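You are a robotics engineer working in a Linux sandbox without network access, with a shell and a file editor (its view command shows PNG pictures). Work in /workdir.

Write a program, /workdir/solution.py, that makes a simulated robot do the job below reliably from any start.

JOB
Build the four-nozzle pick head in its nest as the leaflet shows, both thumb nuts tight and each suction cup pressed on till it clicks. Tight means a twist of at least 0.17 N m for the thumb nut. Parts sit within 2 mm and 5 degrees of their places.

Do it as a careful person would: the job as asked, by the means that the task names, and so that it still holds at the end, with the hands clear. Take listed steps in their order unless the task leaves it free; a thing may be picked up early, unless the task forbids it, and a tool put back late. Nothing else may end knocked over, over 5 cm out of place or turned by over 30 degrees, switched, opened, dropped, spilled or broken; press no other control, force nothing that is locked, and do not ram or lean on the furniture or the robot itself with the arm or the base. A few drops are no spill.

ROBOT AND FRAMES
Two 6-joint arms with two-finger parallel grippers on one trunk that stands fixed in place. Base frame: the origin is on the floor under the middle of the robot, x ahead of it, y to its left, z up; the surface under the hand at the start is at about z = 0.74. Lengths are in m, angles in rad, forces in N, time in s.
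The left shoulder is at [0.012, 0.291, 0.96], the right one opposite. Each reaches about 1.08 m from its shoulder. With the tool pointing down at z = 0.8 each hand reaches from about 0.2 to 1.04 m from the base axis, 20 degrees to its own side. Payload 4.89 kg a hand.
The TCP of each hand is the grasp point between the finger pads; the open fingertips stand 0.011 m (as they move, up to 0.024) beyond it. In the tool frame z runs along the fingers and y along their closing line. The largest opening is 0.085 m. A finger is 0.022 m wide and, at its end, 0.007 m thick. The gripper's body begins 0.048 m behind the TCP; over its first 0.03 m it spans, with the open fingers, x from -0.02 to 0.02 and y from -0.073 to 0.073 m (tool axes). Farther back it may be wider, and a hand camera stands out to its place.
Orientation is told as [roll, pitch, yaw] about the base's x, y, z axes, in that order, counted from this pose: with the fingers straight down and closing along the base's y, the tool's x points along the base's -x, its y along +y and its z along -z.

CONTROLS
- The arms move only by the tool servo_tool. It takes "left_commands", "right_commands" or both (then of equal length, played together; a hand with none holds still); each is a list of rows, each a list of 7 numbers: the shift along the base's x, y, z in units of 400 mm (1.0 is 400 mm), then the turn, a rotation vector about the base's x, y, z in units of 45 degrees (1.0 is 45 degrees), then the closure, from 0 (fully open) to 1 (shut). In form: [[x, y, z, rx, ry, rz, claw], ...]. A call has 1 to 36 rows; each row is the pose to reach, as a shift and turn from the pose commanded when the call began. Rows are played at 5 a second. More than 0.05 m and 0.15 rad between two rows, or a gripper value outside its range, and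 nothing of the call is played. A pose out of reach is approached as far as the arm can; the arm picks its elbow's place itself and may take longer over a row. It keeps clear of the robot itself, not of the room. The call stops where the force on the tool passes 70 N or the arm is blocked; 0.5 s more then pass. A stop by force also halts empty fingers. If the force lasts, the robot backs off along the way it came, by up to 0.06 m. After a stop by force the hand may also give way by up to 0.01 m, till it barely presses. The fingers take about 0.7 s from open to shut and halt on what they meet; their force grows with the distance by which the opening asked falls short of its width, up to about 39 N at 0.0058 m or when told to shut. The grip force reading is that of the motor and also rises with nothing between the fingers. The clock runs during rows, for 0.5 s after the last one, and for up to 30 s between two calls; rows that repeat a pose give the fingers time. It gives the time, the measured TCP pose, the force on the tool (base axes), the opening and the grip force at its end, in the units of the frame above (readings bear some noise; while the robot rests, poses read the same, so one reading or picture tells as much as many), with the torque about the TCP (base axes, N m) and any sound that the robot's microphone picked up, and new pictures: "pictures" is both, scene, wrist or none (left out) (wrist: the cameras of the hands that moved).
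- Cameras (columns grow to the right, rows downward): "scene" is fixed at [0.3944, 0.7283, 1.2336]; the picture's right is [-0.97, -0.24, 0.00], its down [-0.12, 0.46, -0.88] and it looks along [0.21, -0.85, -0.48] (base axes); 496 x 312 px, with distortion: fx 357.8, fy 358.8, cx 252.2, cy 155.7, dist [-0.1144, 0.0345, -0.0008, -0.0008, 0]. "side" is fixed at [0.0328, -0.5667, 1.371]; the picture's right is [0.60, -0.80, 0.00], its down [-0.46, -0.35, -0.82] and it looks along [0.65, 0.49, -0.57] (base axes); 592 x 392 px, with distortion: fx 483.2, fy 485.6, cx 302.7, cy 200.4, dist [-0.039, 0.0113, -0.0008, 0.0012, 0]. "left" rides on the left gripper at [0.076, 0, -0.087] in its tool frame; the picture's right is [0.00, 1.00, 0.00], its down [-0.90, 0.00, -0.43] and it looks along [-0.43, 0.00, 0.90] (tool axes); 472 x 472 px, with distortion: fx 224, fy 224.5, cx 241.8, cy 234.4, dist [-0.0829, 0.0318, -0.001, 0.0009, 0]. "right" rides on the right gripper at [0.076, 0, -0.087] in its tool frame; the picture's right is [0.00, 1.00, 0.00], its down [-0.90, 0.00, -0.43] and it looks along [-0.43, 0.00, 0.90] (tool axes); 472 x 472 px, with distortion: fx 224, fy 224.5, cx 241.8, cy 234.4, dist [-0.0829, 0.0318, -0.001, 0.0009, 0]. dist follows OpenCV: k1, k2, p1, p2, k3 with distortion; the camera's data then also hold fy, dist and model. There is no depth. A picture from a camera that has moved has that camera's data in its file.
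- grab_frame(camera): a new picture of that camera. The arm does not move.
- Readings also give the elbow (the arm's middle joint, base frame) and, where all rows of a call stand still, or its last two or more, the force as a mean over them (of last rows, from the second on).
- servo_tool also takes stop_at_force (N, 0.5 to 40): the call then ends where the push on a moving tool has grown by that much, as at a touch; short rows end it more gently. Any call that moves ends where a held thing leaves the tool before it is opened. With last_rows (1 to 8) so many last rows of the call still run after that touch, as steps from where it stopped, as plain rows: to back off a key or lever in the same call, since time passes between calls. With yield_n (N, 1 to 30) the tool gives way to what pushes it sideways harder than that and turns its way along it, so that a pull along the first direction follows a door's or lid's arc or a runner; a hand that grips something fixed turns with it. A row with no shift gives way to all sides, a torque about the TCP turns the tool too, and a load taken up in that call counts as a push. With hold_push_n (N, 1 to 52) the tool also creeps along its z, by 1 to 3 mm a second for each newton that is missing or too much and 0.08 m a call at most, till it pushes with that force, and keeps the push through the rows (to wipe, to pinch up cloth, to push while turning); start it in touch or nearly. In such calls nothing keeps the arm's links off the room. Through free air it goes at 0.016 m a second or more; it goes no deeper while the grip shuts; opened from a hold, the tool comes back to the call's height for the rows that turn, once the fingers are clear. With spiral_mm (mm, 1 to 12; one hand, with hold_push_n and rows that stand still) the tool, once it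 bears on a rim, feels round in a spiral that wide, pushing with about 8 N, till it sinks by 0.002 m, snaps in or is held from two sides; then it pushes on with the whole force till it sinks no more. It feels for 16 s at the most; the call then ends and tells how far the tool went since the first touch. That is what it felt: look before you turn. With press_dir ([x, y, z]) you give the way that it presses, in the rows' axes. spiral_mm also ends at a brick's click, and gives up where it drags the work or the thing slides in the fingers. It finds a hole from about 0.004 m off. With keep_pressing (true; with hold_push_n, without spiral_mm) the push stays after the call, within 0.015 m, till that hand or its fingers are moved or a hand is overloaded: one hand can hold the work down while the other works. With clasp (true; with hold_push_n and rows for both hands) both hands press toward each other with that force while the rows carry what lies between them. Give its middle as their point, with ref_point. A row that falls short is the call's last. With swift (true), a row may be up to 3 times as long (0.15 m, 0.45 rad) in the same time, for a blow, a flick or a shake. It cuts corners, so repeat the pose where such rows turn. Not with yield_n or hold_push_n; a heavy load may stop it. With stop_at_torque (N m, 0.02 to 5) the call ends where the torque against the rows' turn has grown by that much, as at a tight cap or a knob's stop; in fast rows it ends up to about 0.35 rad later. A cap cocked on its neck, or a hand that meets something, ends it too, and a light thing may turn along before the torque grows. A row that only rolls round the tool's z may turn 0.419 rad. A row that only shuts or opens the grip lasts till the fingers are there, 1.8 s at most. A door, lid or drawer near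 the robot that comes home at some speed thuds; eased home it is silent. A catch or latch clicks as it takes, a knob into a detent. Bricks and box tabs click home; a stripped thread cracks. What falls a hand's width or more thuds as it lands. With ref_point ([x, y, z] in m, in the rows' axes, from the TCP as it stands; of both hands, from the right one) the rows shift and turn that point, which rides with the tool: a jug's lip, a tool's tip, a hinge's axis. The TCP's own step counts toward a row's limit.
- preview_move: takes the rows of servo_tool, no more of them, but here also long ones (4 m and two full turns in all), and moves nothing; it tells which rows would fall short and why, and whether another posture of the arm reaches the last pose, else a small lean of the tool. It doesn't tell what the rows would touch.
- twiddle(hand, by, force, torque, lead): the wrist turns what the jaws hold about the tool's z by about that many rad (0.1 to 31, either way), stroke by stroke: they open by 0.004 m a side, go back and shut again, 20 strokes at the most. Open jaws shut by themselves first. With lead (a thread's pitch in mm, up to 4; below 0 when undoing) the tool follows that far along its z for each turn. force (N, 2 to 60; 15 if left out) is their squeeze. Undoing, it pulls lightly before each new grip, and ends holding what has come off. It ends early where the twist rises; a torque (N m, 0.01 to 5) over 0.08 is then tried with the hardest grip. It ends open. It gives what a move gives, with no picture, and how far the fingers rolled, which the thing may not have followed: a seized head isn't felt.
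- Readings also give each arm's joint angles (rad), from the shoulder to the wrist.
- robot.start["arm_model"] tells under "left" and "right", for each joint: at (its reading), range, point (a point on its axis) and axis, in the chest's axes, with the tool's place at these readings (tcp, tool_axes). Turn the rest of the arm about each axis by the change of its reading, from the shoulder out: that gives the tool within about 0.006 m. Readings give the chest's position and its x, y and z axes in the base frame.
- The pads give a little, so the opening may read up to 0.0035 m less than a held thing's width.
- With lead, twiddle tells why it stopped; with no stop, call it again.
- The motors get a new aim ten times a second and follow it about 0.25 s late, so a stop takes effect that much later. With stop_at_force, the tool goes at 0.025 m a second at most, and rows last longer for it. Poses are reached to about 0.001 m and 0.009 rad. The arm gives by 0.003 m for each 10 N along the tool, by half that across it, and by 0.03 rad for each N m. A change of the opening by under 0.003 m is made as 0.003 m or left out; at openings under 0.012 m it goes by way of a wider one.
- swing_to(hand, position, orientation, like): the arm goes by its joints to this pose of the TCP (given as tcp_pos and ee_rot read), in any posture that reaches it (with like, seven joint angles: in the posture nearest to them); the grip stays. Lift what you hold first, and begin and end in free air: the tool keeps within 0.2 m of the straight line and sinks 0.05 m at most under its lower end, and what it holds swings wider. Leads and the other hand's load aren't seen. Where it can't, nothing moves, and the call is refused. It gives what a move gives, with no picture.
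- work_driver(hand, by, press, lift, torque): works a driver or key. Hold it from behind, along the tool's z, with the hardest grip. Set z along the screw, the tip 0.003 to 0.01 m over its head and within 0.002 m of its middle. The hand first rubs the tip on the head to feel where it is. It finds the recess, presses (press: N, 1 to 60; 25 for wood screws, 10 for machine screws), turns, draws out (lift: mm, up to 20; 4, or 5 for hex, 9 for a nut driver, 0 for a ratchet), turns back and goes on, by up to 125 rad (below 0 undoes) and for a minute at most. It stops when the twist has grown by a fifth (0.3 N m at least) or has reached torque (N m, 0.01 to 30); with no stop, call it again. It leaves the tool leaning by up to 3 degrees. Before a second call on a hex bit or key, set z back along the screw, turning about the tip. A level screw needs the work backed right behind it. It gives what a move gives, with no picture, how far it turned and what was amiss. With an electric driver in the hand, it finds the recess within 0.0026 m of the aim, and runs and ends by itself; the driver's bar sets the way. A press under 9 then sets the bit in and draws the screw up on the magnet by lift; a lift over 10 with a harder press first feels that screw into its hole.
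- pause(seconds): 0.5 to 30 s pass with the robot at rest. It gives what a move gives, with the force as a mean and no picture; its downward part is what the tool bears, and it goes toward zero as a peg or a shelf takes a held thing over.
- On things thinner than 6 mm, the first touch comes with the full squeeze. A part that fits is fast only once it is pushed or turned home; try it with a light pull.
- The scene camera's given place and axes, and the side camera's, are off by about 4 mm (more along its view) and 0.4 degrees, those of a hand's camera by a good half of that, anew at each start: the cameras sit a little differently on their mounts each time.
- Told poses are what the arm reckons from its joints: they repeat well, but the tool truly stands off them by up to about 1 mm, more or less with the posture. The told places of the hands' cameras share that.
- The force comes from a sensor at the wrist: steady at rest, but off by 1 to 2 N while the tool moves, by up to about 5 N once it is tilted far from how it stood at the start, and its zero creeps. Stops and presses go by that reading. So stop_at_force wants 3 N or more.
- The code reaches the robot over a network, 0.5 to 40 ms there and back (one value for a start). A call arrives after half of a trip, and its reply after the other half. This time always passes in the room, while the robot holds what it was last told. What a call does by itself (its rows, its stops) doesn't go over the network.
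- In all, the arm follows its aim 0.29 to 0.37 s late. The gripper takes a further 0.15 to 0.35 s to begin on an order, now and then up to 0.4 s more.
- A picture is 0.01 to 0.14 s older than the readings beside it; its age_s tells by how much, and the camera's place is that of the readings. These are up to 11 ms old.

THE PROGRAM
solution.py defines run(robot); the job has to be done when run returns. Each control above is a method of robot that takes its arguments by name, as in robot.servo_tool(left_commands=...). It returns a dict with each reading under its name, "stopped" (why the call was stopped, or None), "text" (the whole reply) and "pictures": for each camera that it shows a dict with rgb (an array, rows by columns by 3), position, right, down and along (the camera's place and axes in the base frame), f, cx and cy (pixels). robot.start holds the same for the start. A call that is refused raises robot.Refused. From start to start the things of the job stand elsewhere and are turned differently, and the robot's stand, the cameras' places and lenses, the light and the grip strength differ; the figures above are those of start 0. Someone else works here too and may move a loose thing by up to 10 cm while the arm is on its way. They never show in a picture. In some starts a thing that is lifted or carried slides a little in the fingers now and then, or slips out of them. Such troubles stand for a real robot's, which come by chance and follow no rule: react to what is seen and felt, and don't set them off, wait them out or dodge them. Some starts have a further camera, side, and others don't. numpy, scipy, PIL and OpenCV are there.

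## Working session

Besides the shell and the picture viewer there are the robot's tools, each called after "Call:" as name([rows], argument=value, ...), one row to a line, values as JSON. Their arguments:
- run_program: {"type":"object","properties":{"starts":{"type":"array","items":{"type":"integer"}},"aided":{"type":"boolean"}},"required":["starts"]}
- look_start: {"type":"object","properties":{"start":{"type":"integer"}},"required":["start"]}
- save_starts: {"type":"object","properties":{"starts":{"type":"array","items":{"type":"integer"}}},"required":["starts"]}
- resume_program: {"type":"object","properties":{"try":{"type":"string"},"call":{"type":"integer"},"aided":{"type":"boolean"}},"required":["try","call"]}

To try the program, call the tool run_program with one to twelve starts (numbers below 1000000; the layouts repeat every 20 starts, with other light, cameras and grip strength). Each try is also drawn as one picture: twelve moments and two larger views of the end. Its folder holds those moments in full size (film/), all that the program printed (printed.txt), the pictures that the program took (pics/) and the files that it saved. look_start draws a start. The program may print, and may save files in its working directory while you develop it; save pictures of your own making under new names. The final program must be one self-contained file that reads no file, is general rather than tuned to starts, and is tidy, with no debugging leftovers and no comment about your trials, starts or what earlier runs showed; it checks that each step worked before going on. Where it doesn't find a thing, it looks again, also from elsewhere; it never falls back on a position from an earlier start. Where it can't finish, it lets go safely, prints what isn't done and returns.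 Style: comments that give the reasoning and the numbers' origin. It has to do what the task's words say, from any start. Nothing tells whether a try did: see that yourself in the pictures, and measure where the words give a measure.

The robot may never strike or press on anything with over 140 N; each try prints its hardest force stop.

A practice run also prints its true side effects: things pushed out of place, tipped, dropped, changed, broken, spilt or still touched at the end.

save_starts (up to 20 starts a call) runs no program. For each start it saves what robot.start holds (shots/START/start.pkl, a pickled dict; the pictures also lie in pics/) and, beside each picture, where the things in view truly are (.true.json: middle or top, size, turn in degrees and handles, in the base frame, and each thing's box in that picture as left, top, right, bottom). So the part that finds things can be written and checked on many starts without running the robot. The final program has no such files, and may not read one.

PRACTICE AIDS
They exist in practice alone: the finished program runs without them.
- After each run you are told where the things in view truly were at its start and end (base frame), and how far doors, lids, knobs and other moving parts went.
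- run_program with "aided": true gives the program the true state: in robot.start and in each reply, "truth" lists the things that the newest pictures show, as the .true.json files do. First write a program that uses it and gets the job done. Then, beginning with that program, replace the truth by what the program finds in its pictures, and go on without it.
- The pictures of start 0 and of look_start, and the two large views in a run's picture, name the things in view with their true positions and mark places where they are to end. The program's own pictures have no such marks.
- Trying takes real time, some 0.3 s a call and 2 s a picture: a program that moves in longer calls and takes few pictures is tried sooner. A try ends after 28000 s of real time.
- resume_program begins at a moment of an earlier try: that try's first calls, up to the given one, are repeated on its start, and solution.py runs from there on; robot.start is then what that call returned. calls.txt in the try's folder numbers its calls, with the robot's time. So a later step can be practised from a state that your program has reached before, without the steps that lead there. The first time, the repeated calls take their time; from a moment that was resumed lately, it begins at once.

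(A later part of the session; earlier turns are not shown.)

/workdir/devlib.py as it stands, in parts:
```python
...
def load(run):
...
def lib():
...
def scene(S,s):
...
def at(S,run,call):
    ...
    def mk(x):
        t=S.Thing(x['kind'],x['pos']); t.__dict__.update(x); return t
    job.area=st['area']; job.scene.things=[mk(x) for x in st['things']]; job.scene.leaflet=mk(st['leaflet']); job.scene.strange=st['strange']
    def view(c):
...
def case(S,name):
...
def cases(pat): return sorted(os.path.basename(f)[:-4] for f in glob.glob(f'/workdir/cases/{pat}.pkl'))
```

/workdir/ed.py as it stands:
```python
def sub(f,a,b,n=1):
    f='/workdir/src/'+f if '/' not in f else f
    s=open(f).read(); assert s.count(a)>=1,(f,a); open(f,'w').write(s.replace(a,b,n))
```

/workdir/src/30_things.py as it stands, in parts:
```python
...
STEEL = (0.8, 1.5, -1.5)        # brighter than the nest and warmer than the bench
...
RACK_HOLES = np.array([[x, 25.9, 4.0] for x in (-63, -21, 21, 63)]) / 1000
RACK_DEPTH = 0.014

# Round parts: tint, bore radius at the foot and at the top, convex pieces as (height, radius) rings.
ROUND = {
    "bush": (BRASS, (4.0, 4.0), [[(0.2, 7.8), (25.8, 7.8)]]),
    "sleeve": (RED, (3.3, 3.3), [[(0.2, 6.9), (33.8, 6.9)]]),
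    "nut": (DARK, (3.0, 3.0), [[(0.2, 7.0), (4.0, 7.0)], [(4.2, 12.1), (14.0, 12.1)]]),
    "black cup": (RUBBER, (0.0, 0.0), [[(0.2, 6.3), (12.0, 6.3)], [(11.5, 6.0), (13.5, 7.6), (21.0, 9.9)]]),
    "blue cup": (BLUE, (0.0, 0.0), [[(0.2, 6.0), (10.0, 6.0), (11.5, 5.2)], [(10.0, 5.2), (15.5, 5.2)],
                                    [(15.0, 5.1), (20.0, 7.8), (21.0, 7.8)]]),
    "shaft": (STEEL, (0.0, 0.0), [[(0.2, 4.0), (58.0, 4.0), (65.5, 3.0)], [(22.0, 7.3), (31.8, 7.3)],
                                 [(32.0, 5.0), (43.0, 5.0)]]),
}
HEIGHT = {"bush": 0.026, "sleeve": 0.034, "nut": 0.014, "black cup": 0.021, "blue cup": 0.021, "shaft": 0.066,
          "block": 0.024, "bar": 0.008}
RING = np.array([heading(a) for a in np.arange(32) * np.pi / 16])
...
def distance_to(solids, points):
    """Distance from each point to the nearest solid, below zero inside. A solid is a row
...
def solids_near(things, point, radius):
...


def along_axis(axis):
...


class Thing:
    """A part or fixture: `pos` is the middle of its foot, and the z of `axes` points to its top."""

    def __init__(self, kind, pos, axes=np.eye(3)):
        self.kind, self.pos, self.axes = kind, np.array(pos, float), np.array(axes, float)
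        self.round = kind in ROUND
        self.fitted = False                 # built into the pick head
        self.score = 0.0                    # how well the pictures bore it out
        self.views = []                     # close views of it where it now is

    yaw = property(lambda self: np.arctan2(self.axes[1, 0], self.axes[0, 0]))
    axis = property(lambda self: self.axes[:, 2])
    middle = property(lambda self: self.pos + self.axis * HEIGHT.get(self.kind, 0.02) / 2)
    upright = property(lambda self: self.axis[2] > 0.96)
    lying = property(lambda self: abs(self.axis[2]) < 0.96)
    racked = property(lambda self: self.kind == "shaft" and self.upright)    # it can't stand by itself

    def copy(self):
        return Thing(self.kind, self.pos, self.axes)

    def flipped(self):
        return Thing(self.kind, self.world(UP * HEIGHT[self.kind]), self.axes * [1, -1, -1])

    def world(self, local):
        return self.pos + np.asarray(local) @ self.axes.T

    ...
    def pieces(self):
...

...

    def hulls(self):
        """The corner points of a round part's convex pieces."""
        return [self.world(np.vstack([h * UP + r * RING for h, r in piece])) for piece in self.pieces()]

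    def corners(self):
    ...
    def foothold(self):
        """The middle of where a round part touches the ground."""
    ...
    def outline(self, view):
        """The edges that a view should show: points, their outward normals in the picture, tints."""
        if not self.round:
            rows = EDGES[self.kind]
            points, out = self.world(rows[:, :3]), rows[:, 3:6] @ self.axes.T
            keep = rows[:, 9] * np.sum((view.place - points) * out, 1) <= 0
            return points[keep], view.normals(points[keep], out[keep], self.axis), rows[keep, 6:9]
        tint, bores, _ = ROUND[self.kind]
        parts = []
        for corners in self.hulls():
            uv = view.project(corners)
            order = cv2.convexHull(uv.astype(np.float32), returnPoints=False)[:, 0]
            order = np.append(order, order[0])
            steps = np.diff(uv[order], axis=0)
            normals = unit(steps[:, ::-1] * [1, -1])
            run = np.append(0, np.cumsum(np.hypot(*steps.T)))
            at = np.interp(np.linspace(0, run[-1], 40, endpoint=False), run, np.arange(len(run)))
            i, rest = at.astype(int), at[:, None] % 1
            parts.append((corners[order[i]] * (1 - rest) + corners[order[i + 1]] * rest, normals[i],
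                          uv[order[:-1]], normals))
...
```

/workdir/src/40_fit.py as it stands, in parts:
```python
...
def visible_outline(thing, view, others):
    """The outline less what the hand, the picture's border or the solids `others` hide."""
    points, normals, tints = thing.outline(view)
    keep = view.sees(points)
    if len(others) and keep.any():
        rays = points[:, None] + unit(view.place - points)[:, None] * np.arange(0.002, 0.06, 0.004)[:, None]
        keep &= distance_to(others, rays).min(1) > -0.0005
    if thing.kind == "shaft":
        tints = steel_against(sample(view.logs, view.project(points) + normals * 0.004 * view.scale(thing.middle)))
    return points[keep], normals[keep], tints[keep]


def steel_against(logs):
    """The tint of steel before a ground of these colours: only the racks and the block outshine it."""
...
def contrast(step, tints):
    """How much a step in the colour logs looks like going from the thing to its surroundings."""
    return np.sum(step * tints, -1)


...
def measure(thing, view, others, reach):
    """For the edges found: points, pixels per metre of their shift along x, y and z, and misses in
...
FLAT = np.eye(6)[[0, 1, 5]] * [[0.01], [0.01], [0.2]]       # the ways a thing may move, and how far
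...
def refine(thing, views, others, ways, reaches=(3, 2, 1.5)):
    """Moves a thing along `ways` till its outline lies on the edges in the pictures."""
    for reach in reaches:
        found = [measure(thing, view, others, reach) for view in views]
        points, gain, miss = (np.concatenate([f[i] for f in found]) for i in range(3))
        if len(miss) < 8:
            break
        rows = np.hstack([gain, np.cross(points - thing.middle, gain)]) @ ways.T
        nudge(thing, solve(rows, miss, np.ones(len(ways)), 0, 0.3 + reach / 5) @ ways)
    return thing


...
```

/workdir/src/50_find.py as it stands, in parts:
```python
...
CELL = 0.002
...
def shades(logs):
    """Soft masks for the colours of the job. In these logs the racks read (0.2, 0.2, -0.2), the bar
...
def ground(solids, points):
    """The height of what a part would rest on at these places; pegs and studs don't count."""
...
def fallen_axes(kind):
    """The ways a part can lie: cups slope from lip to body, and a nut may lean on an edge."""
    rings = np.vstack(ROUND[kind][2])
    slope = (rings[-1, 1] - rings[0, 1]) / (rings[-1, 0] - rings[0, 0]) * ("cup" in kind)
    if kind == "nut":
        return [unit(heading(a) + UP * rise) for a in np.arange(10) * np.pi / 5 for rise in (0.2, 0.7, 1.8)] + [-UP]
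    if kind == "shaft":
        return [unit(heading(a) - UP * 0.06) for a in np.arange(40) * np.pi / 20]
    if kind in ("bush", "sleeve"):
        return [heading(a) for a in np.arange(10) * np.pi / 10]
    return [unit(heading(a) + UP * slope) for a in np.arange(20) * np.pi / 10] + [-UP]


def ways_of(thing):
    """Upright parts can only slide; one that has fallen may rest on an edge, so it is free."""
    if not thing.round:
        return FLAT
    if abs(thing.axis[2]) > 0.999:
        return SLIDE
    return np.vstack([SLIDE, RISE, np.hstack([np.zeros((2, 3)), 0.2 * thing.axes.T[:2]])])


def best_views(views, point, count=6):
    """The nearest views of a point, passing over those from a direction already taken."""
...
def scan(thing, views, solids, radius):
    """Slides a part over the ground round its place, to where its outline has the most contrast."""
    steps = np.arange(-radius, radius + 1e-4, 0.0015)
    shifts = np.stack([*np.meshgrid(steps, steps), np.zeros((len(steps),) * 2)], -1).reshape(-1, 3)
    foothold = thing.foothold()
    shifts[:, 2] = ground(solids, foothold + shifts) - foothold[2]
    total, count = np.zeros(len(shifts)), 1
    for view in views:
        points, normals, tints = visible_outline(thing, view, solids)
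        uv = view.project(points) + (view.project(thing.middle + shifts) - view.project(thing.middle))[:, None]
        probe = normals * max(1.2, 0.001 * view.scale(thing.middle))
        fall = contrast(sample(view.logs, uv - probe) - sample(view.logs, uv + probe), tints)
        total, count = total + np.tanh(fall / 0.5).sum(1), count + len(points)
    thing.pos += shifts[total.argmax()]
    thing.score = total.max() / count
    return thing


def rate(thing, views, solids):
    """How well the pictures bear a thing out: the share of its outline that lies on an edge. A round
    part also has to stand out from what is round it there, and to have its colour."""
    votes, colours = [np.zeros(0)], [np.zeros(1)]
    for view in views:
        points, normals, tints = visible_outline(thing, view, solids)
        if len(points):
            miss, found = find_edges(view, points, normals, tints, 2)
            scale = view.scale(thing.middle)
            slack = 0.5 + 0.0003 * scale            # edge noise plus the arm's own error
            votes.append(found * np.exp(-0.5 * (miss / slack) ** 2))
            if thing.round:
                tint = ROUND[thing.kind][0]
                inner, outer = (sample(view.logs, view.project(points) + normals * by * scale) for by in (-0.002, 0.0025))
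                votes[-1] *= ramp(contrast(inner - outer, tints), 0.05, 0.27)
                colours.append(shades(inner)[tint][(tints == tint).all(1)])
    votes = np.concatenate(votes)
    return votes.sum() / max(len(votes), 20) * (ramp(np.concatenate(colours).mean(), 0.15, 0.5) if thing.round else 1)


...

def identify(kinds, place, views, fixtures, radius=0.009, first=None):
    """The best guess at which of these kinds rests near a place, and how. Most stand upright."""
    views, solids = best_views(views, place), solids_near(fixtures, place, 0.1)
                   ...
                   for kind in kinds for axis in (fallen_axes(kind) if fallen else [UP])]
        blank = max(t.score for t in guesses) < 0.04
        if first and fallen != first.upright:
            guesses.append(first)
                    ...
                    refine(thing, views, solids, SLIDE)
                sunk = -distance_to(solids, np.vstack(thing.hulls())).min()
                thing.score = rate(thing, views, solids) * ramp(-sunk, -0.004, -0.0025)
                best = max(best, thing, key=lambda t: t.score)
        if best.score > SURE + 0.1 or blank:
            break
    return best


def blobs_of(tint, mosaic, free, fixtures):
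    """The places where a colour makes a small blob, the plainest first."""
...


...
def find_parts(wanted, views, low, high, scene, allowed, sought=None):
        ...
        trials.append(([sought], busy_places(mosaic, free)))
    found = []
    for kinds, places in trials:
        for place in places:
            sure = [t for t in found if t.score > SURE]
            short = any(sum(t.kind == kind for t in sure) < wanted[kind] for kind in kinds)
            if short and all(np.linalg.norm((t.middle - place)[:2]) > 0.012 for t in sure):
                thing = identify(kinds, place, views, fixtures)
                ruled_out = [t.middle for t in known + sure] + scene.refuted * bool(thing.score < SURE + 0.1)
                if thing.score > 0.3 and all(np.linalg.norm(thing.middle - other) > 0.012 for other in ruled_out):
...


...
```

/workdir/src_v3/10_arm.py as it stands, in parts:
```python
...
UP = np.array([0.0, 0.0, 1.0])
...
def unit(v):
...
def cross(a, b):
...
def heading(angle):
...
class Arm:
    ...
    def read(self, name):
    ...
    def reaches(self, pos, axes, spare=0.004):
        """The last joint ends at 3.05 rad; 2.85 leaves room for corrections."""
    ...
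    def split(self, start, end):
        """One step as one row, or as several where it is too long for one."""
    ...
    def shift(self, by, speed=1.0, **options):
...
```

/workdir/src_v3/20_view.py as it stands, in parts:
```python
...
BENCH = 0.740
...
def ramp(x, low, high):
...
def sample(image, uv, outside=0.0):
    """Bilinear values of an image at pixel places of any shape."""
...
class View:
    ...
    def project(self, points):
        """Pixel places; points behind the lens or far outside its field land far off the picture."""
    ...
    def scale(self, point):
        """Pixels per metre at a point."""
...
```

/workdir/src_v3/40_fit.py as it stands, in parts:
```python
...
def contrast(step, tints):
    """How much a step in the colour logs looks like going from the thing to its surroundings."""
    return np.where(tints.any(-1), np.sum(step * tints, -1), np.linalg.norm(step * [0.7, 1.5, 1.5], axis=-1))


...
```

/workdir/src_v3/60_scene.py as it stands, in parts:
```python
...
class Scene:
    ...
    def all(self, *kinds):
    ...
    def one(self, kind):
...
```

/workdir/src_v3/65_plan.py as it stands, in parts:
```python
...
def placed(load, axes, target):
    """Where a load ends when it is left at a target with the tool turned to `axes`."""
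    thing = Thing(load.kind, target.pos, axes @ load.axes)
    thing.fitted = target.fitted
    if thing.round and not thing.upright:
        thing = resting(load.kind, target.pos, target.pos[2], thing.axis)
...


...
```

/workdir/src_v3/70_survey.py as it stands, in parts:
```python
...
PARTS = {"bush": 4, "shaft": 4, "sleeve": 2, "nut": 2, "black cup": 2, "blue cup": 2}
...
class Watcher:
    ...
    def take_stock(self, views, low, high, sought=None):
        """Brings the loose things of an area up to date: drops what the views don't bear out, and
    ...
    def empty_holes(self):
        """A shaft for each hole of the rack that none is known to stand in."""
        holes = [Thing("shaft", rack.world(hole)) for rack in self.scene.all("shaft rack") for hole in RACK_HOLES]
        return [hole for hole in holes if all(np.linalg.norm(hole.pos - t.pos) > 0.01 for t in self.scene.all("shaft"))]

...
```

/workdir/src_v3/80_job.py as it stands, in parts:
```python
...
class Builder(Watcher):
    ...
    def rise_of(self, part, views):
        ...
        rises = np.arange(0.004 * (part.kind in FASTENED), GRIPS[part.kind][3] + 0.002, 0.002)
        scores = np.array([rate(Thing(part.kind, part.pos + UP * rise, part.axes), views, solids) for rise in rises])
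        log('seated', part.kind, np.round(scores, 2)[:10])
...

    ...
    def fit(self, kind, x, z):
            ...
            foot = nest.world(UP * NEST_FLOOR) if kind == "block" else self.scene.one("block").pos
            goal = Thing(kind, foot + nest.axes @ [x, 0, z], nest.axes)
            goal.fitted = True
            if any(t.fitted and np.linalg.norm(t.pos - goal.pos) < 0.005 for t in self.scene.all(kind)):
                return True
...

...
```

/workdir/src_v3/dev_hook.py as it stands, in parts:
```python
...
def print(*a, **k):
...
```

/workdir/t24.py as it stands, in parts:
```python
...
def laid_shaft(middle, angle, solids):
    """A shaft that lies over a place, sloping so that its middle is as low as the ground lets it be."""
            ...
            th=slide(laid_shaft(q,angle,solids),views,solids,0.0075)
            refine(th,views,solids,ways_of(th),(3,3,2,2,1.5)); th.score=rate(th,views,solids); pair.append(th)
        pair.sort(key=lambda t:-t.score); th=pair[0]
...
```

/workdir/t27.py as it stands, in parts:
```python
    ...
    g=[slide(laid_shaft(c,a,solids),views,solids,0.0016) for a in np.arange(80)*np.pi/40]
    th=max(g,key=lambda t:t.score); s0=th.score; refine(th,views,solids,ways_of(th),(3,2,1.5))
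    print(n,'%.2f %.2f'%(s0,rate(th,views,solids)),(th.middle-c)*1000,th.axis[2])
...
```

View /workdir/v/a.png

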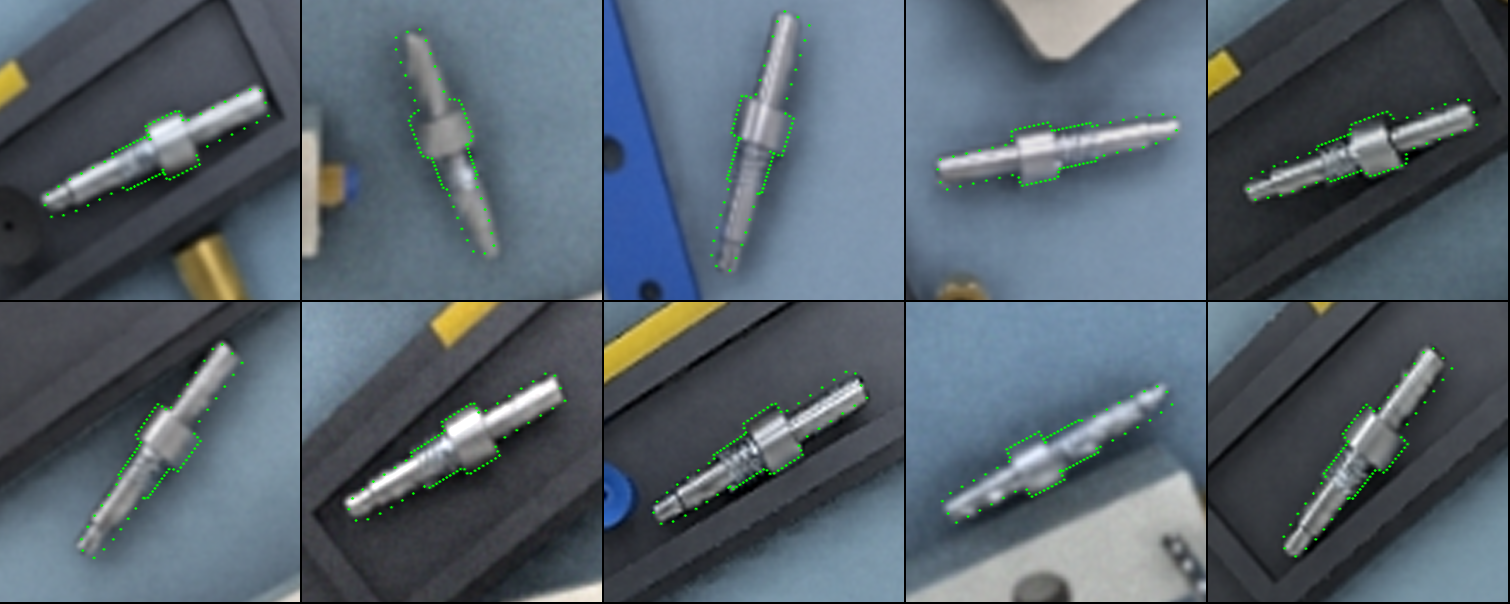

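```bash
cd /workdir && python3 - <<'E'
from ed import sub
sub('30_things.py','''[[(0.2, 4.0), (58.0, 4.0), (65.5, 3.0)], [(22.0, 7.3), (31.8, 7.3)],
                                 [(32.0, 5.0), (43.0, 5.0)]]),''','''[[(0.2, 4.0), (24.0, 4.0)], [(22.0, 7.4), (32.0, 7.4)],
                                 [(30.0, 4.5), (43.0, 4.5), (57.5, 4.0), (65.8, 3.2)]]),''')
sub('30_things.py','''    def hulls(self):
        """The corner points of a round part's convex pieces."""
        return [self.world(np.vstack([h * UP + r * RING for h, r in piece])) for piece in self.pieces()]
''','''    def hulls(self, slimmer=0.0):
        """The corner points of a round part's convex pieces."""
        return [self.world(np.vstack([h * UP + (r - slimmer) * RING for h, r in piece])) for piece in self.pieces()]
''')
sub('30_things.py','''        for corners in self.hulls():
            uv = view.project(corners)
''','''        # At its rim steel mirrors what is behind it, so it looks slimmer than it is.
        for corners in self.hulls(0.0009 * (tint == STEEL)):
            uv = view.project(corners)
''')
sub('./t24.py',"th.score=rate(th,views,solids); pair.append(th)","th.score=rate(th,views,solids)*ramp(distance_to(solids, np.vstack(th.hulls())).min(), -0.005, -0.003); pair.append(th)")
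sub('./t24.py',"(3,3,2,2,1.5)","(3,2,1.5)")
E
python3 t27.py; python3 t24.py
```

```text
shaft_41_069 0.79 0.81 [ 0.6687 -0.0609  0.6345] -0.02710622801233593
shaft_47_055 0.67 0.60 [-0.259  -0.0202 -0.3777] -0.05277994589544376
shaft_52_055 0.53 0.61 [ 0.2392  0.4851 -0.6247] -0.0031578192314419776
shaft_52_083 0.68 0.60 [ 0.4969  0.7548 -0.1982] 0.009491959435938835
shaft_56_069 0.82 0.75 [ 0.7484 -0.9851 -0.6571] -0.03562702725031702
shaft_58_069 0.65 0.70 [1.0294 0.4618 0.8232] -0.029841163226981975
shaft_47_083 0.86 0.79 [-0.381   0.1385  0.9489] -0.01980615847864447
shaft_57_069 0.81 0.75 [ 0.4446 -0.0667  0.0513] -0.022630250514673034
shaft_65_055 0.70 0.67 [ 0.322  -0.2956  0.6691] 0.006661537860889373
shaft_44_069 0.80 0.78 [ 1.4425 -0.3629  1.0312] -0.021156553666635994
-1 1 104 miss -0.40 sd 0.59 found 0.91 con 0.72 col 1.00
1 21 527 miss -0.10 sd 0.40 found 0.99 con 0.95 col 1.00
21 23 180 miss -0.14 sd 0.88 found 0.79 con 0.67 col 1.00
23 31 268 miss -0.82 sd 0.87 found 0.88 con 0.79 col 1.00
31 33 152 miss -0.47 sd 0.72 found 0.91 con 0.72 col 1.00
33 43 191 miss -0.37 sd 0.73 found 0.99 con 0.94 col 1.00
43 57 261 miss -0.30 sd 0.40 found 1.00 con 0.98 col 1.00
57 64 128 miss -0.42 sd 0.53 found 0.96 con 0.77 col 1.00
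64 67 83 miss -0.38 sd 0.69 found 0.95 con 0.61 col 1.00
shaft_41_055 1 0.00 0.00 0.00 0.25 0.57(0.47)*0.8 0.27 0.22 0.00 0.8s
shaft_41_069 2 0.82(0.58)*0.9 0.59(0.43)*1.2 0.17 0.27 0.21 0.00 0.00 0.36 1.1s
shaft_41_083 1 0.74(0.60)*0.9 0.00 0.00 0.00 0.00 0.00 0.00 0.22 1.1s
shaft_41_097 3 0.75(0.60)*0.4 0.72(0.00)*1.0 0.33 0.00 0.52(0.36)*1.8 0.52(0.32)*1.7 0.52(0.36)*1.8 0.52(0.39)*1.7 0.9s
shaft_44_055 1 0.77(0.65)*1.7 0.00 0.36 0.26 0.12 0.00 0.32 0.29 0.6s
shaft_44_069 2 0.78(0.62)*1.8 0.78(0.62)*1.8 0.10 0.10 0.10 0.05 0.11 0.35 0.9s
shaft_44_083 2 0.77(0.58)*1.4 0.41(0.27)*0.8 0.00 0.00 0.19 0.20 0.00 0.18 1.0s
shaft_44_097 4 0.80(0.62)*1.7 0.76(0.61)*1.6 0.65(0.58)*1.2 0.67(0.52)*1.5 0.15 0.00 0.04 0.00 1.0s
shaft_47_055 1 0.59(0.49)*0.5 0.00 0.24 0.24 0.00 0.27 0.00 0.00 0.8s
shaft_47_069 2 0.62(0.55)*2.7 0.34 0.50(0.48)*0.6 0.35 0.35 0.16 0.00 0.70 0.7s
shaft_47_083 2 0.79(0.57)*1.0 0.16 0.00 0.56(0.45)*1.1 0.00 0.00 0.00 0.00 0.8s
shaft_47_097 3 0.57(0.48)*1.3 0.00 0.00 0.54(0.45)*1.1 0.54(0.46)*0.7 0.39(0.25)*9.9 0.26 0.08 0.9s
shaft_52_055 1 0.61(0.51)*0.8 0.00 0.05 0.32 0.00 0.27 0.00 0.34 0.6s
shaft_52_069 2 0.51(0.40)*1.2 0.54(0.49)*0.9 0.00 0.35 0.00 0.00 0.30 0.00 0.7s
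shaft_52_083 3 0.62(0.52)*1.0 0.54(0.40)*1.5 0.56(0.47)*0.8 0.18 0.00 0.04 0.00 0.00 0.9s
shaft_52_097 4 0.44(0.37)*1.8 0.60(0.52)*1.2 0.58(0.48)*1.6 0.27 0.49 0.52(0.43)*0.4 0.00 0.36 0.8s
shaft_56_055 0 0.00 0.00 0.00 0.00 0.02 0.11 0.25 0.10 0.9s
shaft_56_069 1 0.75(0.59)*1.4 0.00 0.43 0.29 0.38 0.34 0.36 0.00 0.8s
shaft_56_083 0 0.00 0.33 0.31 0.30 0.31 0.49 0.34 0.30 0.8s
shaft_56_097 2 0.76(0.59)*1.4 0.71(0.33)*1.4 0.00 0.00 0.25 0.03 0.21 0.00 0.7s
shaft_57_055 1 0.21 0.21 0.11 0.10 0.53(0.48)*1.9 0.19 0.31 0.32 0.8s
shaft_57_069 2 0.75(0.55)*0.5 0.75(0.55)*0.5 0.21 0.22 0.15 0.00 0.32 0.53(0.47)*1.7 0.8s
shaft_57_083 3 0.73(0.62)*1.2 0.73(0.60)*1.1 0.46(0.40)*0.3 0.32 0.00 0.39 0.27 0.22 0.8s
shaft_57_097 4 0.75(0.60)*1.3 0.54(0.44)*2.5 0.16 0.00 0.41(0.28)*4.1 0.00 0.00 0.00 0.8s
shaft_58_055 1 0.46(0.42)*1.7 0.34 0.00 0.00 0.00 0.21 0.36 0.16 0.8s
shaft_58_069 2 0.70(0.59)*1.4 0.42(0.41)*0.3 0.00 0.00 0.00 0.00 0.34 0.29 0.7s
shaft_58_083 3 0.56(0.50)*3.9 0.50(0.45)*4.6 0.44(0.42)*11.4 0.34 0.00 0.37 0.03 0.00 0.8s
shaft_58_097 4 0.55(0.41)*1.5 0.30 0.47(0.32)*4.2 0.61(0.43)*0.6 0.40(0.38)*12.6 0.46(0.00)*3.1 0.16 0.20 1.4s
shaft_65_055 1 0.68(0.50)*0.9 0.13 0.00 0.00 0.28 0.33 0.00 0.35 0.6s
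shaft_65_070 2 0.67(0.57)*0.8 0.82(0.65)*1.3 0.11 0.34 0.07 0.34 0.01 0.62 0.6s
shaft_65_084 2 0.64(0.50)*1.0 0.09 0.04 0.15 0.24 0.15 0.73(0.57)*1.7 0.30 0.8s
shaft_65_098 3 0.58(0.47)*1.0 0.10 0.03 0.79(0.60)*1.1 0.26 0.00 0.00 0.70(0.53)*1.7 0.7s
```

View /workdir/v/a.png

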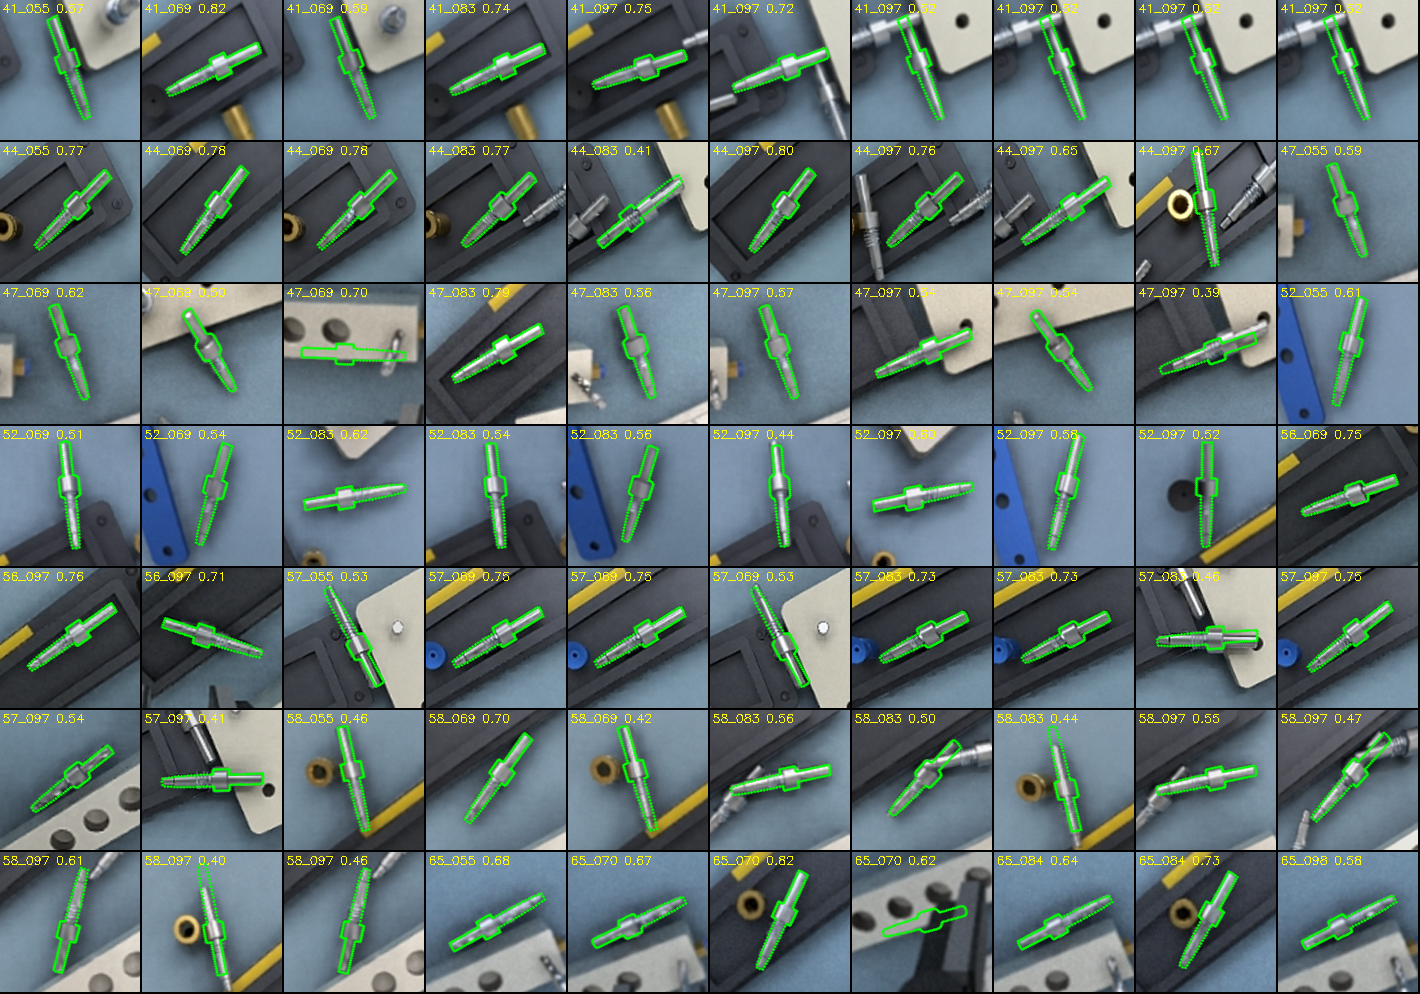

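```bash
cd /workdir && python3 - <<'E'
from ed import sub
f='50_find.py'
sub(f,'''    if kind == "shaft":
        return [unit(heading(a) - UP * 0.06) for a in np.arange(40) * np.pi / 20]
''','''    if kind == "shaft":
        return []                           # see laid_shaft
''')
sub(f,'''def ways_of(thing):''','''def laid_shaft(middle, course, solids):
    """A shaft that lies over a place, at the slope that brings its weight lowest. On even ground that
    is level, as it balances on its collar."""
    rings = np.vstack(ROUND["shaft"][2]) / 1000
    along = np.append(rings[:, 0], [0.011, 0.05]) - 0.029
    slopes = np.linspace(-0.5, 0.5, 33)
    needs = ground(solids, middle + along[:, None] * heading(course)) + np.append(rings[:, 1], [0.004] * 2)
    needs = np.max(needs - slopes[:, None] * along, 1)
    axis = unit(heading(course) + UP * slopes[needs.argmin()])
    return Thing("shaft", np.append(middle[:2], needs.min()) - axis * HEIGHT["shaft"] / 2, along_axis(axis))


def ways_of(thing):''')
sub(f,'''    foothold = thing.foothold()
    shifts[:, 2] = ground(solids, foothold + shifts) - foothold[2]
''','''    if thing.kind != "shaft" or thing.upright:
        shifts[:, 2] = ground(solids, thing.foothold() + shifts) - thing.foothold()[2]
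''')
sub(f,'''def identify(kinds,''','''def judge(thing, views, solids):
    """Rates a round part that was fitted freely, and so may have sunk into what it should rest on."""
    corners = np.vstack(thing.hulls())
    sunk = max(-distance_to(solids, corners).min(), BENCH - corners[:, 2].min())
    thing.score = rate(thing, views, solids) * ramp(-sunk, -0.0045, -0.003)
    return thing


def identify(kinds,''')
sub(f,'''        blank = max(t.score for t in guesses) < 0.04
''','''        blank = all(t.score < 0.04 for t in guesses)
''')
sub(f,'''                sunk = -distance_to(solids, np.vstack(thing.hulls())).min()
                thing.score = rate(thing, views, solids) * ramp(-sunk, -0.004, -0.0025)
                best = max(best, thing, key=lambda t: t.score)
''','''                best = max(best, judge(thing, views, solids), key=lambda t: t.score)
''')
sub(f,'''def blobs_of(''','''def identify_shaft(place, course, views, fixtures):
    """The best fit of a fallen shaft near a place and along a course, either way round."""
    views, solids = best_views(views, place), solids_near(fixtures, place, 0.1)
    shafts = [scan(laid_shaft(place, course + half, solids), views, solids, 0.012) for half in (0, np.pi)]
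    shafts = [judge(refine(t, views, solids, ways_of(t), (3, 3, 2, 1.5)), views, solids) for t in shafts]
    best = max(shafts, key=lambda t: t.score)
    # The pictures give its slope to about 3 degrees; even ground gives it better.
    level = laid_shaft(best.middle, best.course, solids)
    if level.axis[2] == 0 and abs(best.axis[2]) < 0.08 and abs(best.middle[2] - level.middle[2]) < 0.0025:
        level.score = best.score
        return refine(level, views, solids, FLAT)
    return best


def streaks(mosaic, free):
    """Place, course and strength of the grey streaks, as long as a shaft, that stand out on both sides."""
    grey = shades(mosaic.logs)[STEEL] * ramp(mosaic.logs[..., 0], -0.85, -0.55) * free
    x, y = np.meshgrid(*[np.arange(-0.046, 0.0461, CELL)] * 2, indexing="ij")
    courses, scores = np.arange(20) * np.pi / 20, []
    for course in courses:
        sides = [ndimage.shift(mosaic.logs, heading(course + np.pi / 2) * by / CELL, order=1) for by in (0.008, -0.008)]
        ridge = np.min([contrast(mosaic.logs - side, steel_against(side)) for side in sides], 0)
        along, across = np.abs(x * np.cos(course) + y * np.sin(course)), np.abs(y * np.cos(course) - x * np.sin(course))
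        line, beyond = (across < 0.002) & (along < 0.032), (across < 0.002) & (along > 0.036) & (along < 0.046)
        scores.append(cv2.filter2D(ramp(ridge, 0.05, 0.4) * grey, -1, line / line.sum() - 0.4 * beyond / beyond.sum()))
    best = np.max(scores, 0) + 1e-6 * mosaic.points[..., 0]         # no two alike
    peaks = (best == ndimage.maximum_filter(best, 9)) & (best > 0.35)
    rows = zip(mosaic.points[peaks], courses[np.argmax(scores, 0)[peaks]], best[peaks])
    return sorted(rows, key=lambda row: -row[2])[:14]


def blobs_of(''')
sub(f,'''    found = []
    for kinds, places in trials:
''','''    found = []
    for place, course, strength in streaks(mosaic, free) if wanted["shaft"] else ():
        shaft = identify_shaft(place, course, views, fixtures)
        shaft.score *= 0.5 + 0.6 * strength
        if shaft.score > 0.33 and all(np.linalg.norm(shaft.middle - other) > 0.012 for other in scene.refuted):
            found.append(shaft)
    for kinds, places in trials:
''')
sub('30_things.py','''    axis = property(lambda self: self.axes[:, 2])
''','''    axis = property(lambda self: self.axes[:, 2])
    course = property(lambda self: np.arctan2(self.axis[1], self.axis[0]))      # where its top points, if it lies
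''')
sub('40_fit.py','''    for reach in reaches:
        found = [measure(thing, view, others, reach) for view in views]
''','''    for reach in reaches if views else ():
        found = [measure(thing, view, others, reach) for view in views]
''')
E
cat > t28.py <<'E'
from devlib import *
import time,sys
S=lib()
for n in cases(sys.argv[1]):
    job,vs,x=case(S,n); p=x['place']; sc=job.scene; t=time.process_time(); kind=x['kind']
    if kind=='block': sc.things.remove(sc.one('block'))
    old=list(sc.things); PARTS=dict(S.PARTS)
    job.missing=lambda k:(S.PARTS.get(k,1)-len(sc.all(k))) if k==kind or k not in('shaft','nut','blue cup','bar') else 0
    job.take_stock(vs,p[:2]-.15,p[:2]+.15,kind)
    key=kind.split()[-1]; tr=[y for y in x['after'] if key in y['name'].split()[-1] and np.abs(np.array(y['centre'])[:2]-p[:2]).max()<.16]
    out=[]
    for th in sc.things:
        if th not in old:
            mid=th.middle if th.kind!='block' else th.world([0,0,.037])
            d,y=min([(np.linalg.norm(mid-y['centre']),y['tilt']) for y in tr] or [(1,0)])
            out.append('%s %.2f t%.0f'%(th.kind,th.score,np.degrees(np.arccos(th.axis[2])))+('*%.1f/%d'%(d*1000,y) if d<.015 else ' FALSE' if th.kind==kind!='nut' else ' ?'))
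    print(n,[(y['tilt']) for y in x['new']],' | '.join(out),'lost',[t.kind for t in old if t not in sc.things],'%.1fs'%(time.process_time()-t))
E
python3 t28.py 'shaft_*'
```

```text
shaft_41_055 [90] shaft 0.48 t92*0.8/90 lost ['shaft', 'shaft', 'shaft'] 6.4s
shaft_41_069 [91] shaft 0.90 t92*0.9/91 | shaft 0.57 t89*2.5/90 | shaft 0.46 t0 FALSE | shaft 0.31 t0 FALSE lost ['shaft', 'shaft'] 6.0s
shaft_41_083 [0] shaft 0.80 t90*0.9/91 | shaft 0.48 t0*0.9/0 lost [] 6.7s
shaft_41_097 [90, 80] shaft 0.82 t91*0.4/90 | shaft 0.74 t81*1.2/80 | shaft 0.46 t92*1.8/81 | black cup 0.45 t109 ? | shaft 0.41 t89 FALSE lost ['black cup'] 14.1s
shaft_44_055 [99] shaft 0.82 t100*1.7/99 | shaft 0.37 t0 FALSE | shaft 0.36 t91 FALSE lost ['shaft', 'shaft'] 4.8s
shaft_44_069 [90] shaft 0.86 t91*1.8/90 | shaft 0.83 t99*1.8/99 lost [] 1.5s
shaft_44_083 [93] shaft 0.82 t99*1.4/99 | shaft 0.51 t83*1.8/93 | shaft 0.32 t0 FALSE lost ['shaft'] 5.0s
shaft_44_097 [90] shaft 0.88 t92*1.7/90 | shaft 0.81 t99*1.6/99 | shaft 0.69 t93*1.2/93 | sleeve 0.64 t0 ? | shaft 0.64 t90*1.5/90 | bush 0.59 t0 ? lost ['sleeve', 'bush'] 2.2s
shaft_47_055 [90] shaft 0.65 t93*0.5/90 | shaft 0.31 t0 FALSE lost ['shaft', 'shaft', 'shaft'] 3.9s
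shaft_47_069 [112] shaft 0.66 t91*2.5/90 | shaft 0.45 t116*0.6/112 | shaft 0.33 t0 FALSE | shaft 0.32 t0 FALSE lost ['shaft', 'shaft'] 4.0s
shaft_47_083 [90] shaft 0.87 t91*1.0/90 | shaft 0.53 t92*0.6/90 | shaft 0.44 t0 FALSE lost [] 6.5s
shaft_47_097 [93] shaft 0.62 t94*1.2/90 | shaft 0.48 t113*0.7/112 | shaft 0.44 t103*4.4/93 | shaft 0.36 t0 FALSE lost [] 5.1s
shaft_52_055 [90] shaft 0.58 t90*0.8/90 | shaft 0.45 t0 FALSE lost ['shaft'] 4.3s
shaft_52_069 [72] shaft 0.54 t75*1.2/72 | shaft 0.52 t90*0.8/90 | shaft 0.39 t0 FALSE | shaft 0.36 t0 FALSE lost ['shaft', 'shaft'] 4.4s
shaft_52_083 [90] shaft 0.64 t87*1.1/90 | shaft 0.57 t73*1.8/72 | shaft 0.52 t90*1.0/90 | shaft 0.44 t0 FALSE lost ['shaft'] 3.5s
shaft_52_097 [90] black cup 0.83 t0*14.9/90 | shaft 0.60 t89*1.0/90 | shaft 0.58 t92*1.2/90 | shaft 0.52 t87*0.7/90 | shaft 0.46 t0 FALSE lost ['black cup'] 6.1s
shaft_56_055 [] shaft 0.37 t0 FALSE lost ['shaft', 'shaft', 'shaft'] 2.1s
shaft_56_069 [90] shaft 0.82 t92*1.4/90 | shaft 0.40 t0 FALSE | shaft 0.38 t96 FALSE | shaft 0.33 t0 FALSE lost ['shaft', 'shaft'] 5.7s
shaft_56_083 [] shaft 0.42 t83 FALSE | shaft 0.40 t0 FALSE | shaft 0.37 t0 FALSE lost ['shaft'] 4.0s
shaft_56_097 [90, 79] shaft 0.45 t0 FALSE | shaft 0.85 t90*1.5/90 | shaft 0.80 t77*1.4/79 lost ['nut'] 1.3s
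shaft_57_055 [95] shaft 0.46 t89*12.1/95 | shaft 0.34 t0 FALSE lost ['shaft'] 6.2s
shaft_57_069 [90] shaft 0.83 t91*0.5/90 | shaft 0.45 t88*12.5/95 lost [] 5.6s
shaft_57_083 [99, 89] shaft 0.70 t92*1.2/90 | shaft 0.43 t98*3.4/89 | shaft 0.40 t0 FALSE | shaft 0.40 t96*1.3/99 lost ['shaft'] 7.9s
shaft_57_097 [90, 99] shaft 0.80 t92*1.3/90 | shaft 0.56 t94*2.5/90 | shaft 0.43 t88*11.7/89 | shaft 0.42 t99*1.9/99 lost [] 9.7s
shaft_58_055 [82] shaft 0.36 t100*12.1/82 | shaft 0.34 t112 FALSE lost ['shaft'] 8.6s
shaft_58_069 [90] shaft 0.73 t92*1.4/90 | shaft 0.41 t97*11.8/82 lost ['shaft'] 8.0s
shaft_58_083 [78, 90] shaft 0.67 t77*0.5/78 | shaft 0.58 t93*0.4/90 | shaft 0.42 t99*11.8/82 | shaft 0.31 t0 FALSE lost ['shaft'] 8.8s
shaft_58_097 [90] shaft 0.62 t91*1.0/90 | shaft 0.60 t89*0.6/90 | shaft 0.58 t79*0.7/78 | shaft 0.38 t92*12.6/82 lost [] 9.2s
shaft_65_055 [90] shaft 0.72 t89*0.9/90 | shaft 0.64 t92 FALSE lost ['shaft', 'shaft'] 7.5s
shaft_65_070 [86] shaft 0.85 t87*1.3/86 | bush 0.75 t0 ? | shaft 0.72 t89*0.8/90 lost ['bush'] 2.0s
shaft_65_084 [90, 90] bush 0.80 t0 ? | shaft 0.68 t90*0.9/90 | shaft 0.66 t91*1.7/90 | shaft 0.57 t92 FALSE lost ['bush'] 8.2s
shaft_65_098 [88, 90] shaft 0.83 t88*1.1/88 | bush 0.82 t0 ? | shaft 0.62 t91*1.7/90 | shaft 0.62 t88*0.7/90 | shaft 0.47 t0 FALSE lost ['bush'] 6.7s
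```

```bash
cd /workdir && grep -n racked src/*.py && python3 - <<'E'
from ed import sub
f='30_things.py'
sub(f,'''    racked = property(lambda self: self.kind == "shaft" and self.upright)    # it can't stand by itself
''','')
sub(f,'''    def __init__(self, kind, pos, axes=np.eye(3)):
        self.kind, self.pos, self.axes = kind, np.array(pos, float), np.array(axes, float)
        self.round = kind in ROUND
        self.fitted = False                 # built into the pick head
''','''    def __init__(self, kind, pos, axes=np.eye(3), fitted=False, racked=False):
        self.kind, self.pos, self.axes = kind, np.array(pos, float), np.array(axes, float)
        self.round = kind in ROUND
        self.fitted = fitted                # built into the pick head
        self.racked = racked                # a shaft in a hole of its rack
''')
sub(f,'''    def copy(self):
        return Thing(self.kind, self.pos, self.axes)
''','''    def copy(self, shift=0.0):
        return Thing(self.kind, self.pos + shift, self.axes, self.fitted, self.racked)
''')
sub(f,'''    def flipped(self):
        return Thing(self.kind, self.world(UP * HEIGHT[self.kind]), self.axes * [1, -1, -1])
''','''    def flipped(self):
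        """The part the other way round; a shaft keeps its collar's place."""
        return Thing(self.kind, self.world(UP * (2 * COLLAR if self.kind == "shaft" else HEIGHT[self.kind])),
                     self.axes * [1, -1, -1])
''')
sub(f,'''RACK_DEPTH = 0.014
''','''RACK_DEPTH = 0.014
COLLAR = 0.027                                              # its middle, from a shaft's foot
''')
sub(f,"self.hulls(0.0009 * (tint == STEEL))","self.hulls(0.0009 * (tint == STEEL and not self.racked))")
f='40_fit.py'
sub(f,'''    if thing.kind == "shaft":
        tints = steel_against(sample(view.logs, view.project(points) + normals * 0.004 * view.scale(thing.middle)))
''','''    if thing.racked:
        tints = tints * 0.0                 # it mirrors the rack and glints, so a step of either sign counts
    elif thing.kind == "shaft":
        tints = steel_against(sample(view.logs, view.project(points) + normals * 0.004 * view.scale(thing.middle)))
''')
sub(f,'''    return np.sum(step * tints, -1)
''','''    return np.where(tints.any(-1), np.sum(step * tints, -1), np.linalg.norm(step * [0.7, 1.5, 1.5], axis=-1))
''')
f='50_find.py'
sub(f,'''                votes[-1] *= ramp(contrast(inner - outer, tints), 0.05, 0.27)
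''','''                votes[-1] *= 1 if thing.racked else ramp(contrast(inner - outer, tints), 0.05, 0.27)
''')
sub(f,"colours.append(shades(inner)[tint][(tints == tint).all(1)])","colours.append(shades(inner)[tint][(tints == tint).all(1) | (tint == STEEL)])")
sub(f,'''def identify_shaft(''','''def tip_shows(shaft, views):
    """How plainly something stands out 30 to 37 mm from a shaft's collar, where only its tip reaches."""
    line, total = shaft.world(np.arange(0.057, 0.0641, 0.001)[:, None] * UP), 0.0
    for view in views:
        side = 0.007 * unit(cross(shaft.axis, view.place - shaft.middle))
        on, left, right = (sample(view.logs, view.project(line + k * side)) * [0.7, 1.5, 1.5] for k in (0, 1, -1))
        total += np.tanh(np.sqrt(np.maximum(np.sum((on - left) * (on - right), 1), 0)) / 0.3).mean()
    return total / max(len(views), 1)


def identify_shaft(''')
sub(f,'''    best = max(shafts, key=lambda t: t.score)
''','''    best = max(shafts, key=lambda t: t.score + 0.3 * (tip_shows(t, views) - tip_shows(t.flipped(), views)))
''')
sub('65_plan.py','''    thing = Thing(load.kind, target.pos, axes @ load.axes)
    thing.fitted = target.fitted
''','''    thing = Thing(load.kind, target.pos, axes @ load.axes, target.fitted, target.racked)
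''')
sub('70_survey.py','holes = [Thing("shaft", rack.world(hole)) for','holes = [Thing("shaft", rack.world(hole), racked=True) for')
sub('80_job.py','rate(Thing(part.kind, part.pos + UP * rise, part.axes), views, solids)','rate(part.copy(UP * rise), views, solids)')
sub('80_job.py','''            goal = Thing(kind, foot + nest.axes @ [x, 0, z], nest.axes)
            goal.fitted = True
''','''            goal = Thing(kind, foot + nest.axes @ [x, 0, z], nest.axes, fitted=True)
''')
s=open('devlib.py').read()
s=s.replace("t=S.Thing(x['kind'],x['pos']); t.__dict__.update(x); return t","t=S.Thing(x['kind'],x['pos']); t.racked=x['kind']=='shaft' and x['axes'][2,2]>.96 and not x['fitted']; t.__dict__.update(x); return t")
open('devlib.py','w').write(s)
E
python3 t28.py 'shaft_*'
```

```text
src/30_things.py:113:    racked = property(lambda self: self.kind == "shaft" and self.upright)    # it can't stand by itself
src/70_survey.py:130:        if views and not thing.racked:
src/80_job.py:73:        entry = GRIPS[target.kind][3] if target.fitted else RACK_DEPTH * target.racked
src/80_job.py:212:        return thing.round and not (thing.views or thing.racked) and (thing.score < SURE or not thing.upright)
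src/80_job.py:235:                if t is not thing and t not in spared and not t.racked]
shaft_41_055 [90] shaft 0.48 t92*0.8/90 lost [] 9.2s
shaft_41_069 [91] shaft 0.90 t92*0.9/91 | shaft 0.57 t89*2.5/90 lost [] 6.5s
shaft_41_083 [0] shaft 0.80 t90*0.9/91 | shaft 0.48 t0*0.9/0 lost [] 5.8s
shaft_41_097 [90, 80] shaft 0.74 t81*1.2/80 | shaft 0.66 t91*3.2/90 | shaft 0.46 t92*1.8/81 | black cup 0.45 t109 ? | shaft 0.41 t89 FALSE lost ['black cup'] 14.5s
shaft_44_055 [99] shaft 0.82 t100*1.7/99 lost [] 1.4s
shaft_44_069 [90] shaft 0.86 t91*1.8/90 | shaft 0.83 t99*1.8/99 lost [] 1.7s
shaft_44_083 [93] shaft 0.82 t99*1.4/99 | shaft 0.51 t83*1.8/93 | shaft 0.32 t0 FALSE lost [] 4.8s
shaft_44_097 [90] shaft 0.88 t92*1.7/90 | shaft 0.81 t99*1.6/99 | shaft 0.69 t93*1.2/93 | sleeve 0.64 t0 ? | shaft 0.64 t90*1.5/90 | bush 0.59 t0 ? lost ['sleeve', 'bush'] 2.5s
shaft_47_055 [90] shaft 0.65 t93*0.5/90 lost [] 1.0s
shaft_47_069 [112] shaft 0.66 t91*2.5/90 | shaft 0.45 t116*0.6/112 lost [] 4.3s
shaft_47_083 [90] shaft 0.87 t91*1.0/90 | shaft 0.53 t92*0.6/90 | shaft 0.44 t0 FALSE lost [] 6.3s
shaft_47_097 [93] shaft 0.62 t94*1.2/90 | shaft 0.48 t113*0.7/112 | shaft 0.44 t103*4.4/93 | shaft 0.36 t0 FALSE lost [] 5.6s
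shaft_52_055 [90] shaft 0.58 t90*0.8/90 lost [] 4.7s
shaft_52_069 [72] shaft 0.54 t75*1.2/72 | shaft 0.52 t90*0.8/90 lost [] 4.2s
shaft_52_083 [90] shaft 0.64 t87*1.1/90 | shaft 0.57 t73*1.8/72 | shaft 0.52 t90*1.0/90 lost [] 3.6s
shaft_52_097 [90] black cup 0.83 t0*14.9/90 | shaft 0.60 t89*1.0/90 | shaft 0.58 t92*1.2/90 | shaft 0.52 t87*0.7/90 | shaft 0.46 t0 FALSE lost ['black cup'] 6.3s
shaft_56_055 [] shaft 0.63 t0*0.4/0 lost [] 0.1s
shaft_56_069 [90] shaft 0.59 t0 FALSE | shaft 0.82 t92*1.4/90 lost [] 1.9s
shaft_56_083 [] shaft 0.62 t0*0.4/0 | shaft 0.61 t0*0.4/0 | shaft 0.42 t83 FALSE lost [] 6.7s
shaft_56_097 [90, 79] shaft 0.53 t0 FALSE | shaft 0.59 t0 FALSE | shaft 0.85 t90*1.5/90 | shaft 0.80 t77*1.4/79 lost ['nut'] 2.1s
shaft_57_055 [95] shaft 0.46 t89*12.1/95 lost [] 9.6s
shaft_57_069 [90] shaft 0.83 t91*0.5/90 | shaft 0.45 t88*12.5/95 lost [] 8.9s
shaft_57_083 [99, 89] shaft 0.71 t92*1.2/90 | shaft 0.43 t98*3.4/89 | shaft 0.40 t0 FALSE lost [] 8.5s
shaft_57_097 [90, 99] shaft 0.80 t92*1.3/90 | shaft 0.56 t94*2.5/90 | shaft 0.42 t99*1.9/99 | shaft 0.41 t94*1.2/89 lost [] 8.2s
shaft_58_055 [82] shaft 0.36 t100*12.1/82 lost [] 6.9s
shaft_58_069 [90] shaft 0.73 t92*1.4/90 | shaft 0.34 t87*3.2/82 lost [] 6.1s
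shaft_58_083 [78, 90] shaft 0.67 t77*0.5/78 | shaft 0.58 t93*0.4/90 | shaft 0.42 t99*11.8/82 lost [] 5.7s
shaft_58_097 [90] shaft 0.62 t91*1.0/90 | shaft 0.60 t89*0.6/90 | shaft 0.58 t79*0.7/78 | shaft 0.38 t92*12.6/82 lost [] 6.0s
shaft_65_055 [90] shaft 0.72 t89*0.9/90 lost [] 1.1s
shaft_65_070 [86] shaft 0.85 t87*1.3/86 | bush 0.75 t0 ? | shaft 0.72 t89*0.8/90 lost ['bush'] 1.5s
shaft_65_084 [90, 90] bush 0.80 t0 ? | shaft 0.68 t90*0.9/90 | shaft 0.66 t91*1.7/90 | shaft 0.57 t92 FALSE lost ['bush'] 6.1s
shaft_65_098 [88, 90] shaft 0.83 t88*1.1/88 | bush 0.82 t0 ? | shaft 0.62 t91*1.7/90 | shaft 0.62 t88*0.7/90 | shaft 0.47 t0 FALSE lost ['bush'] 5.7s
```

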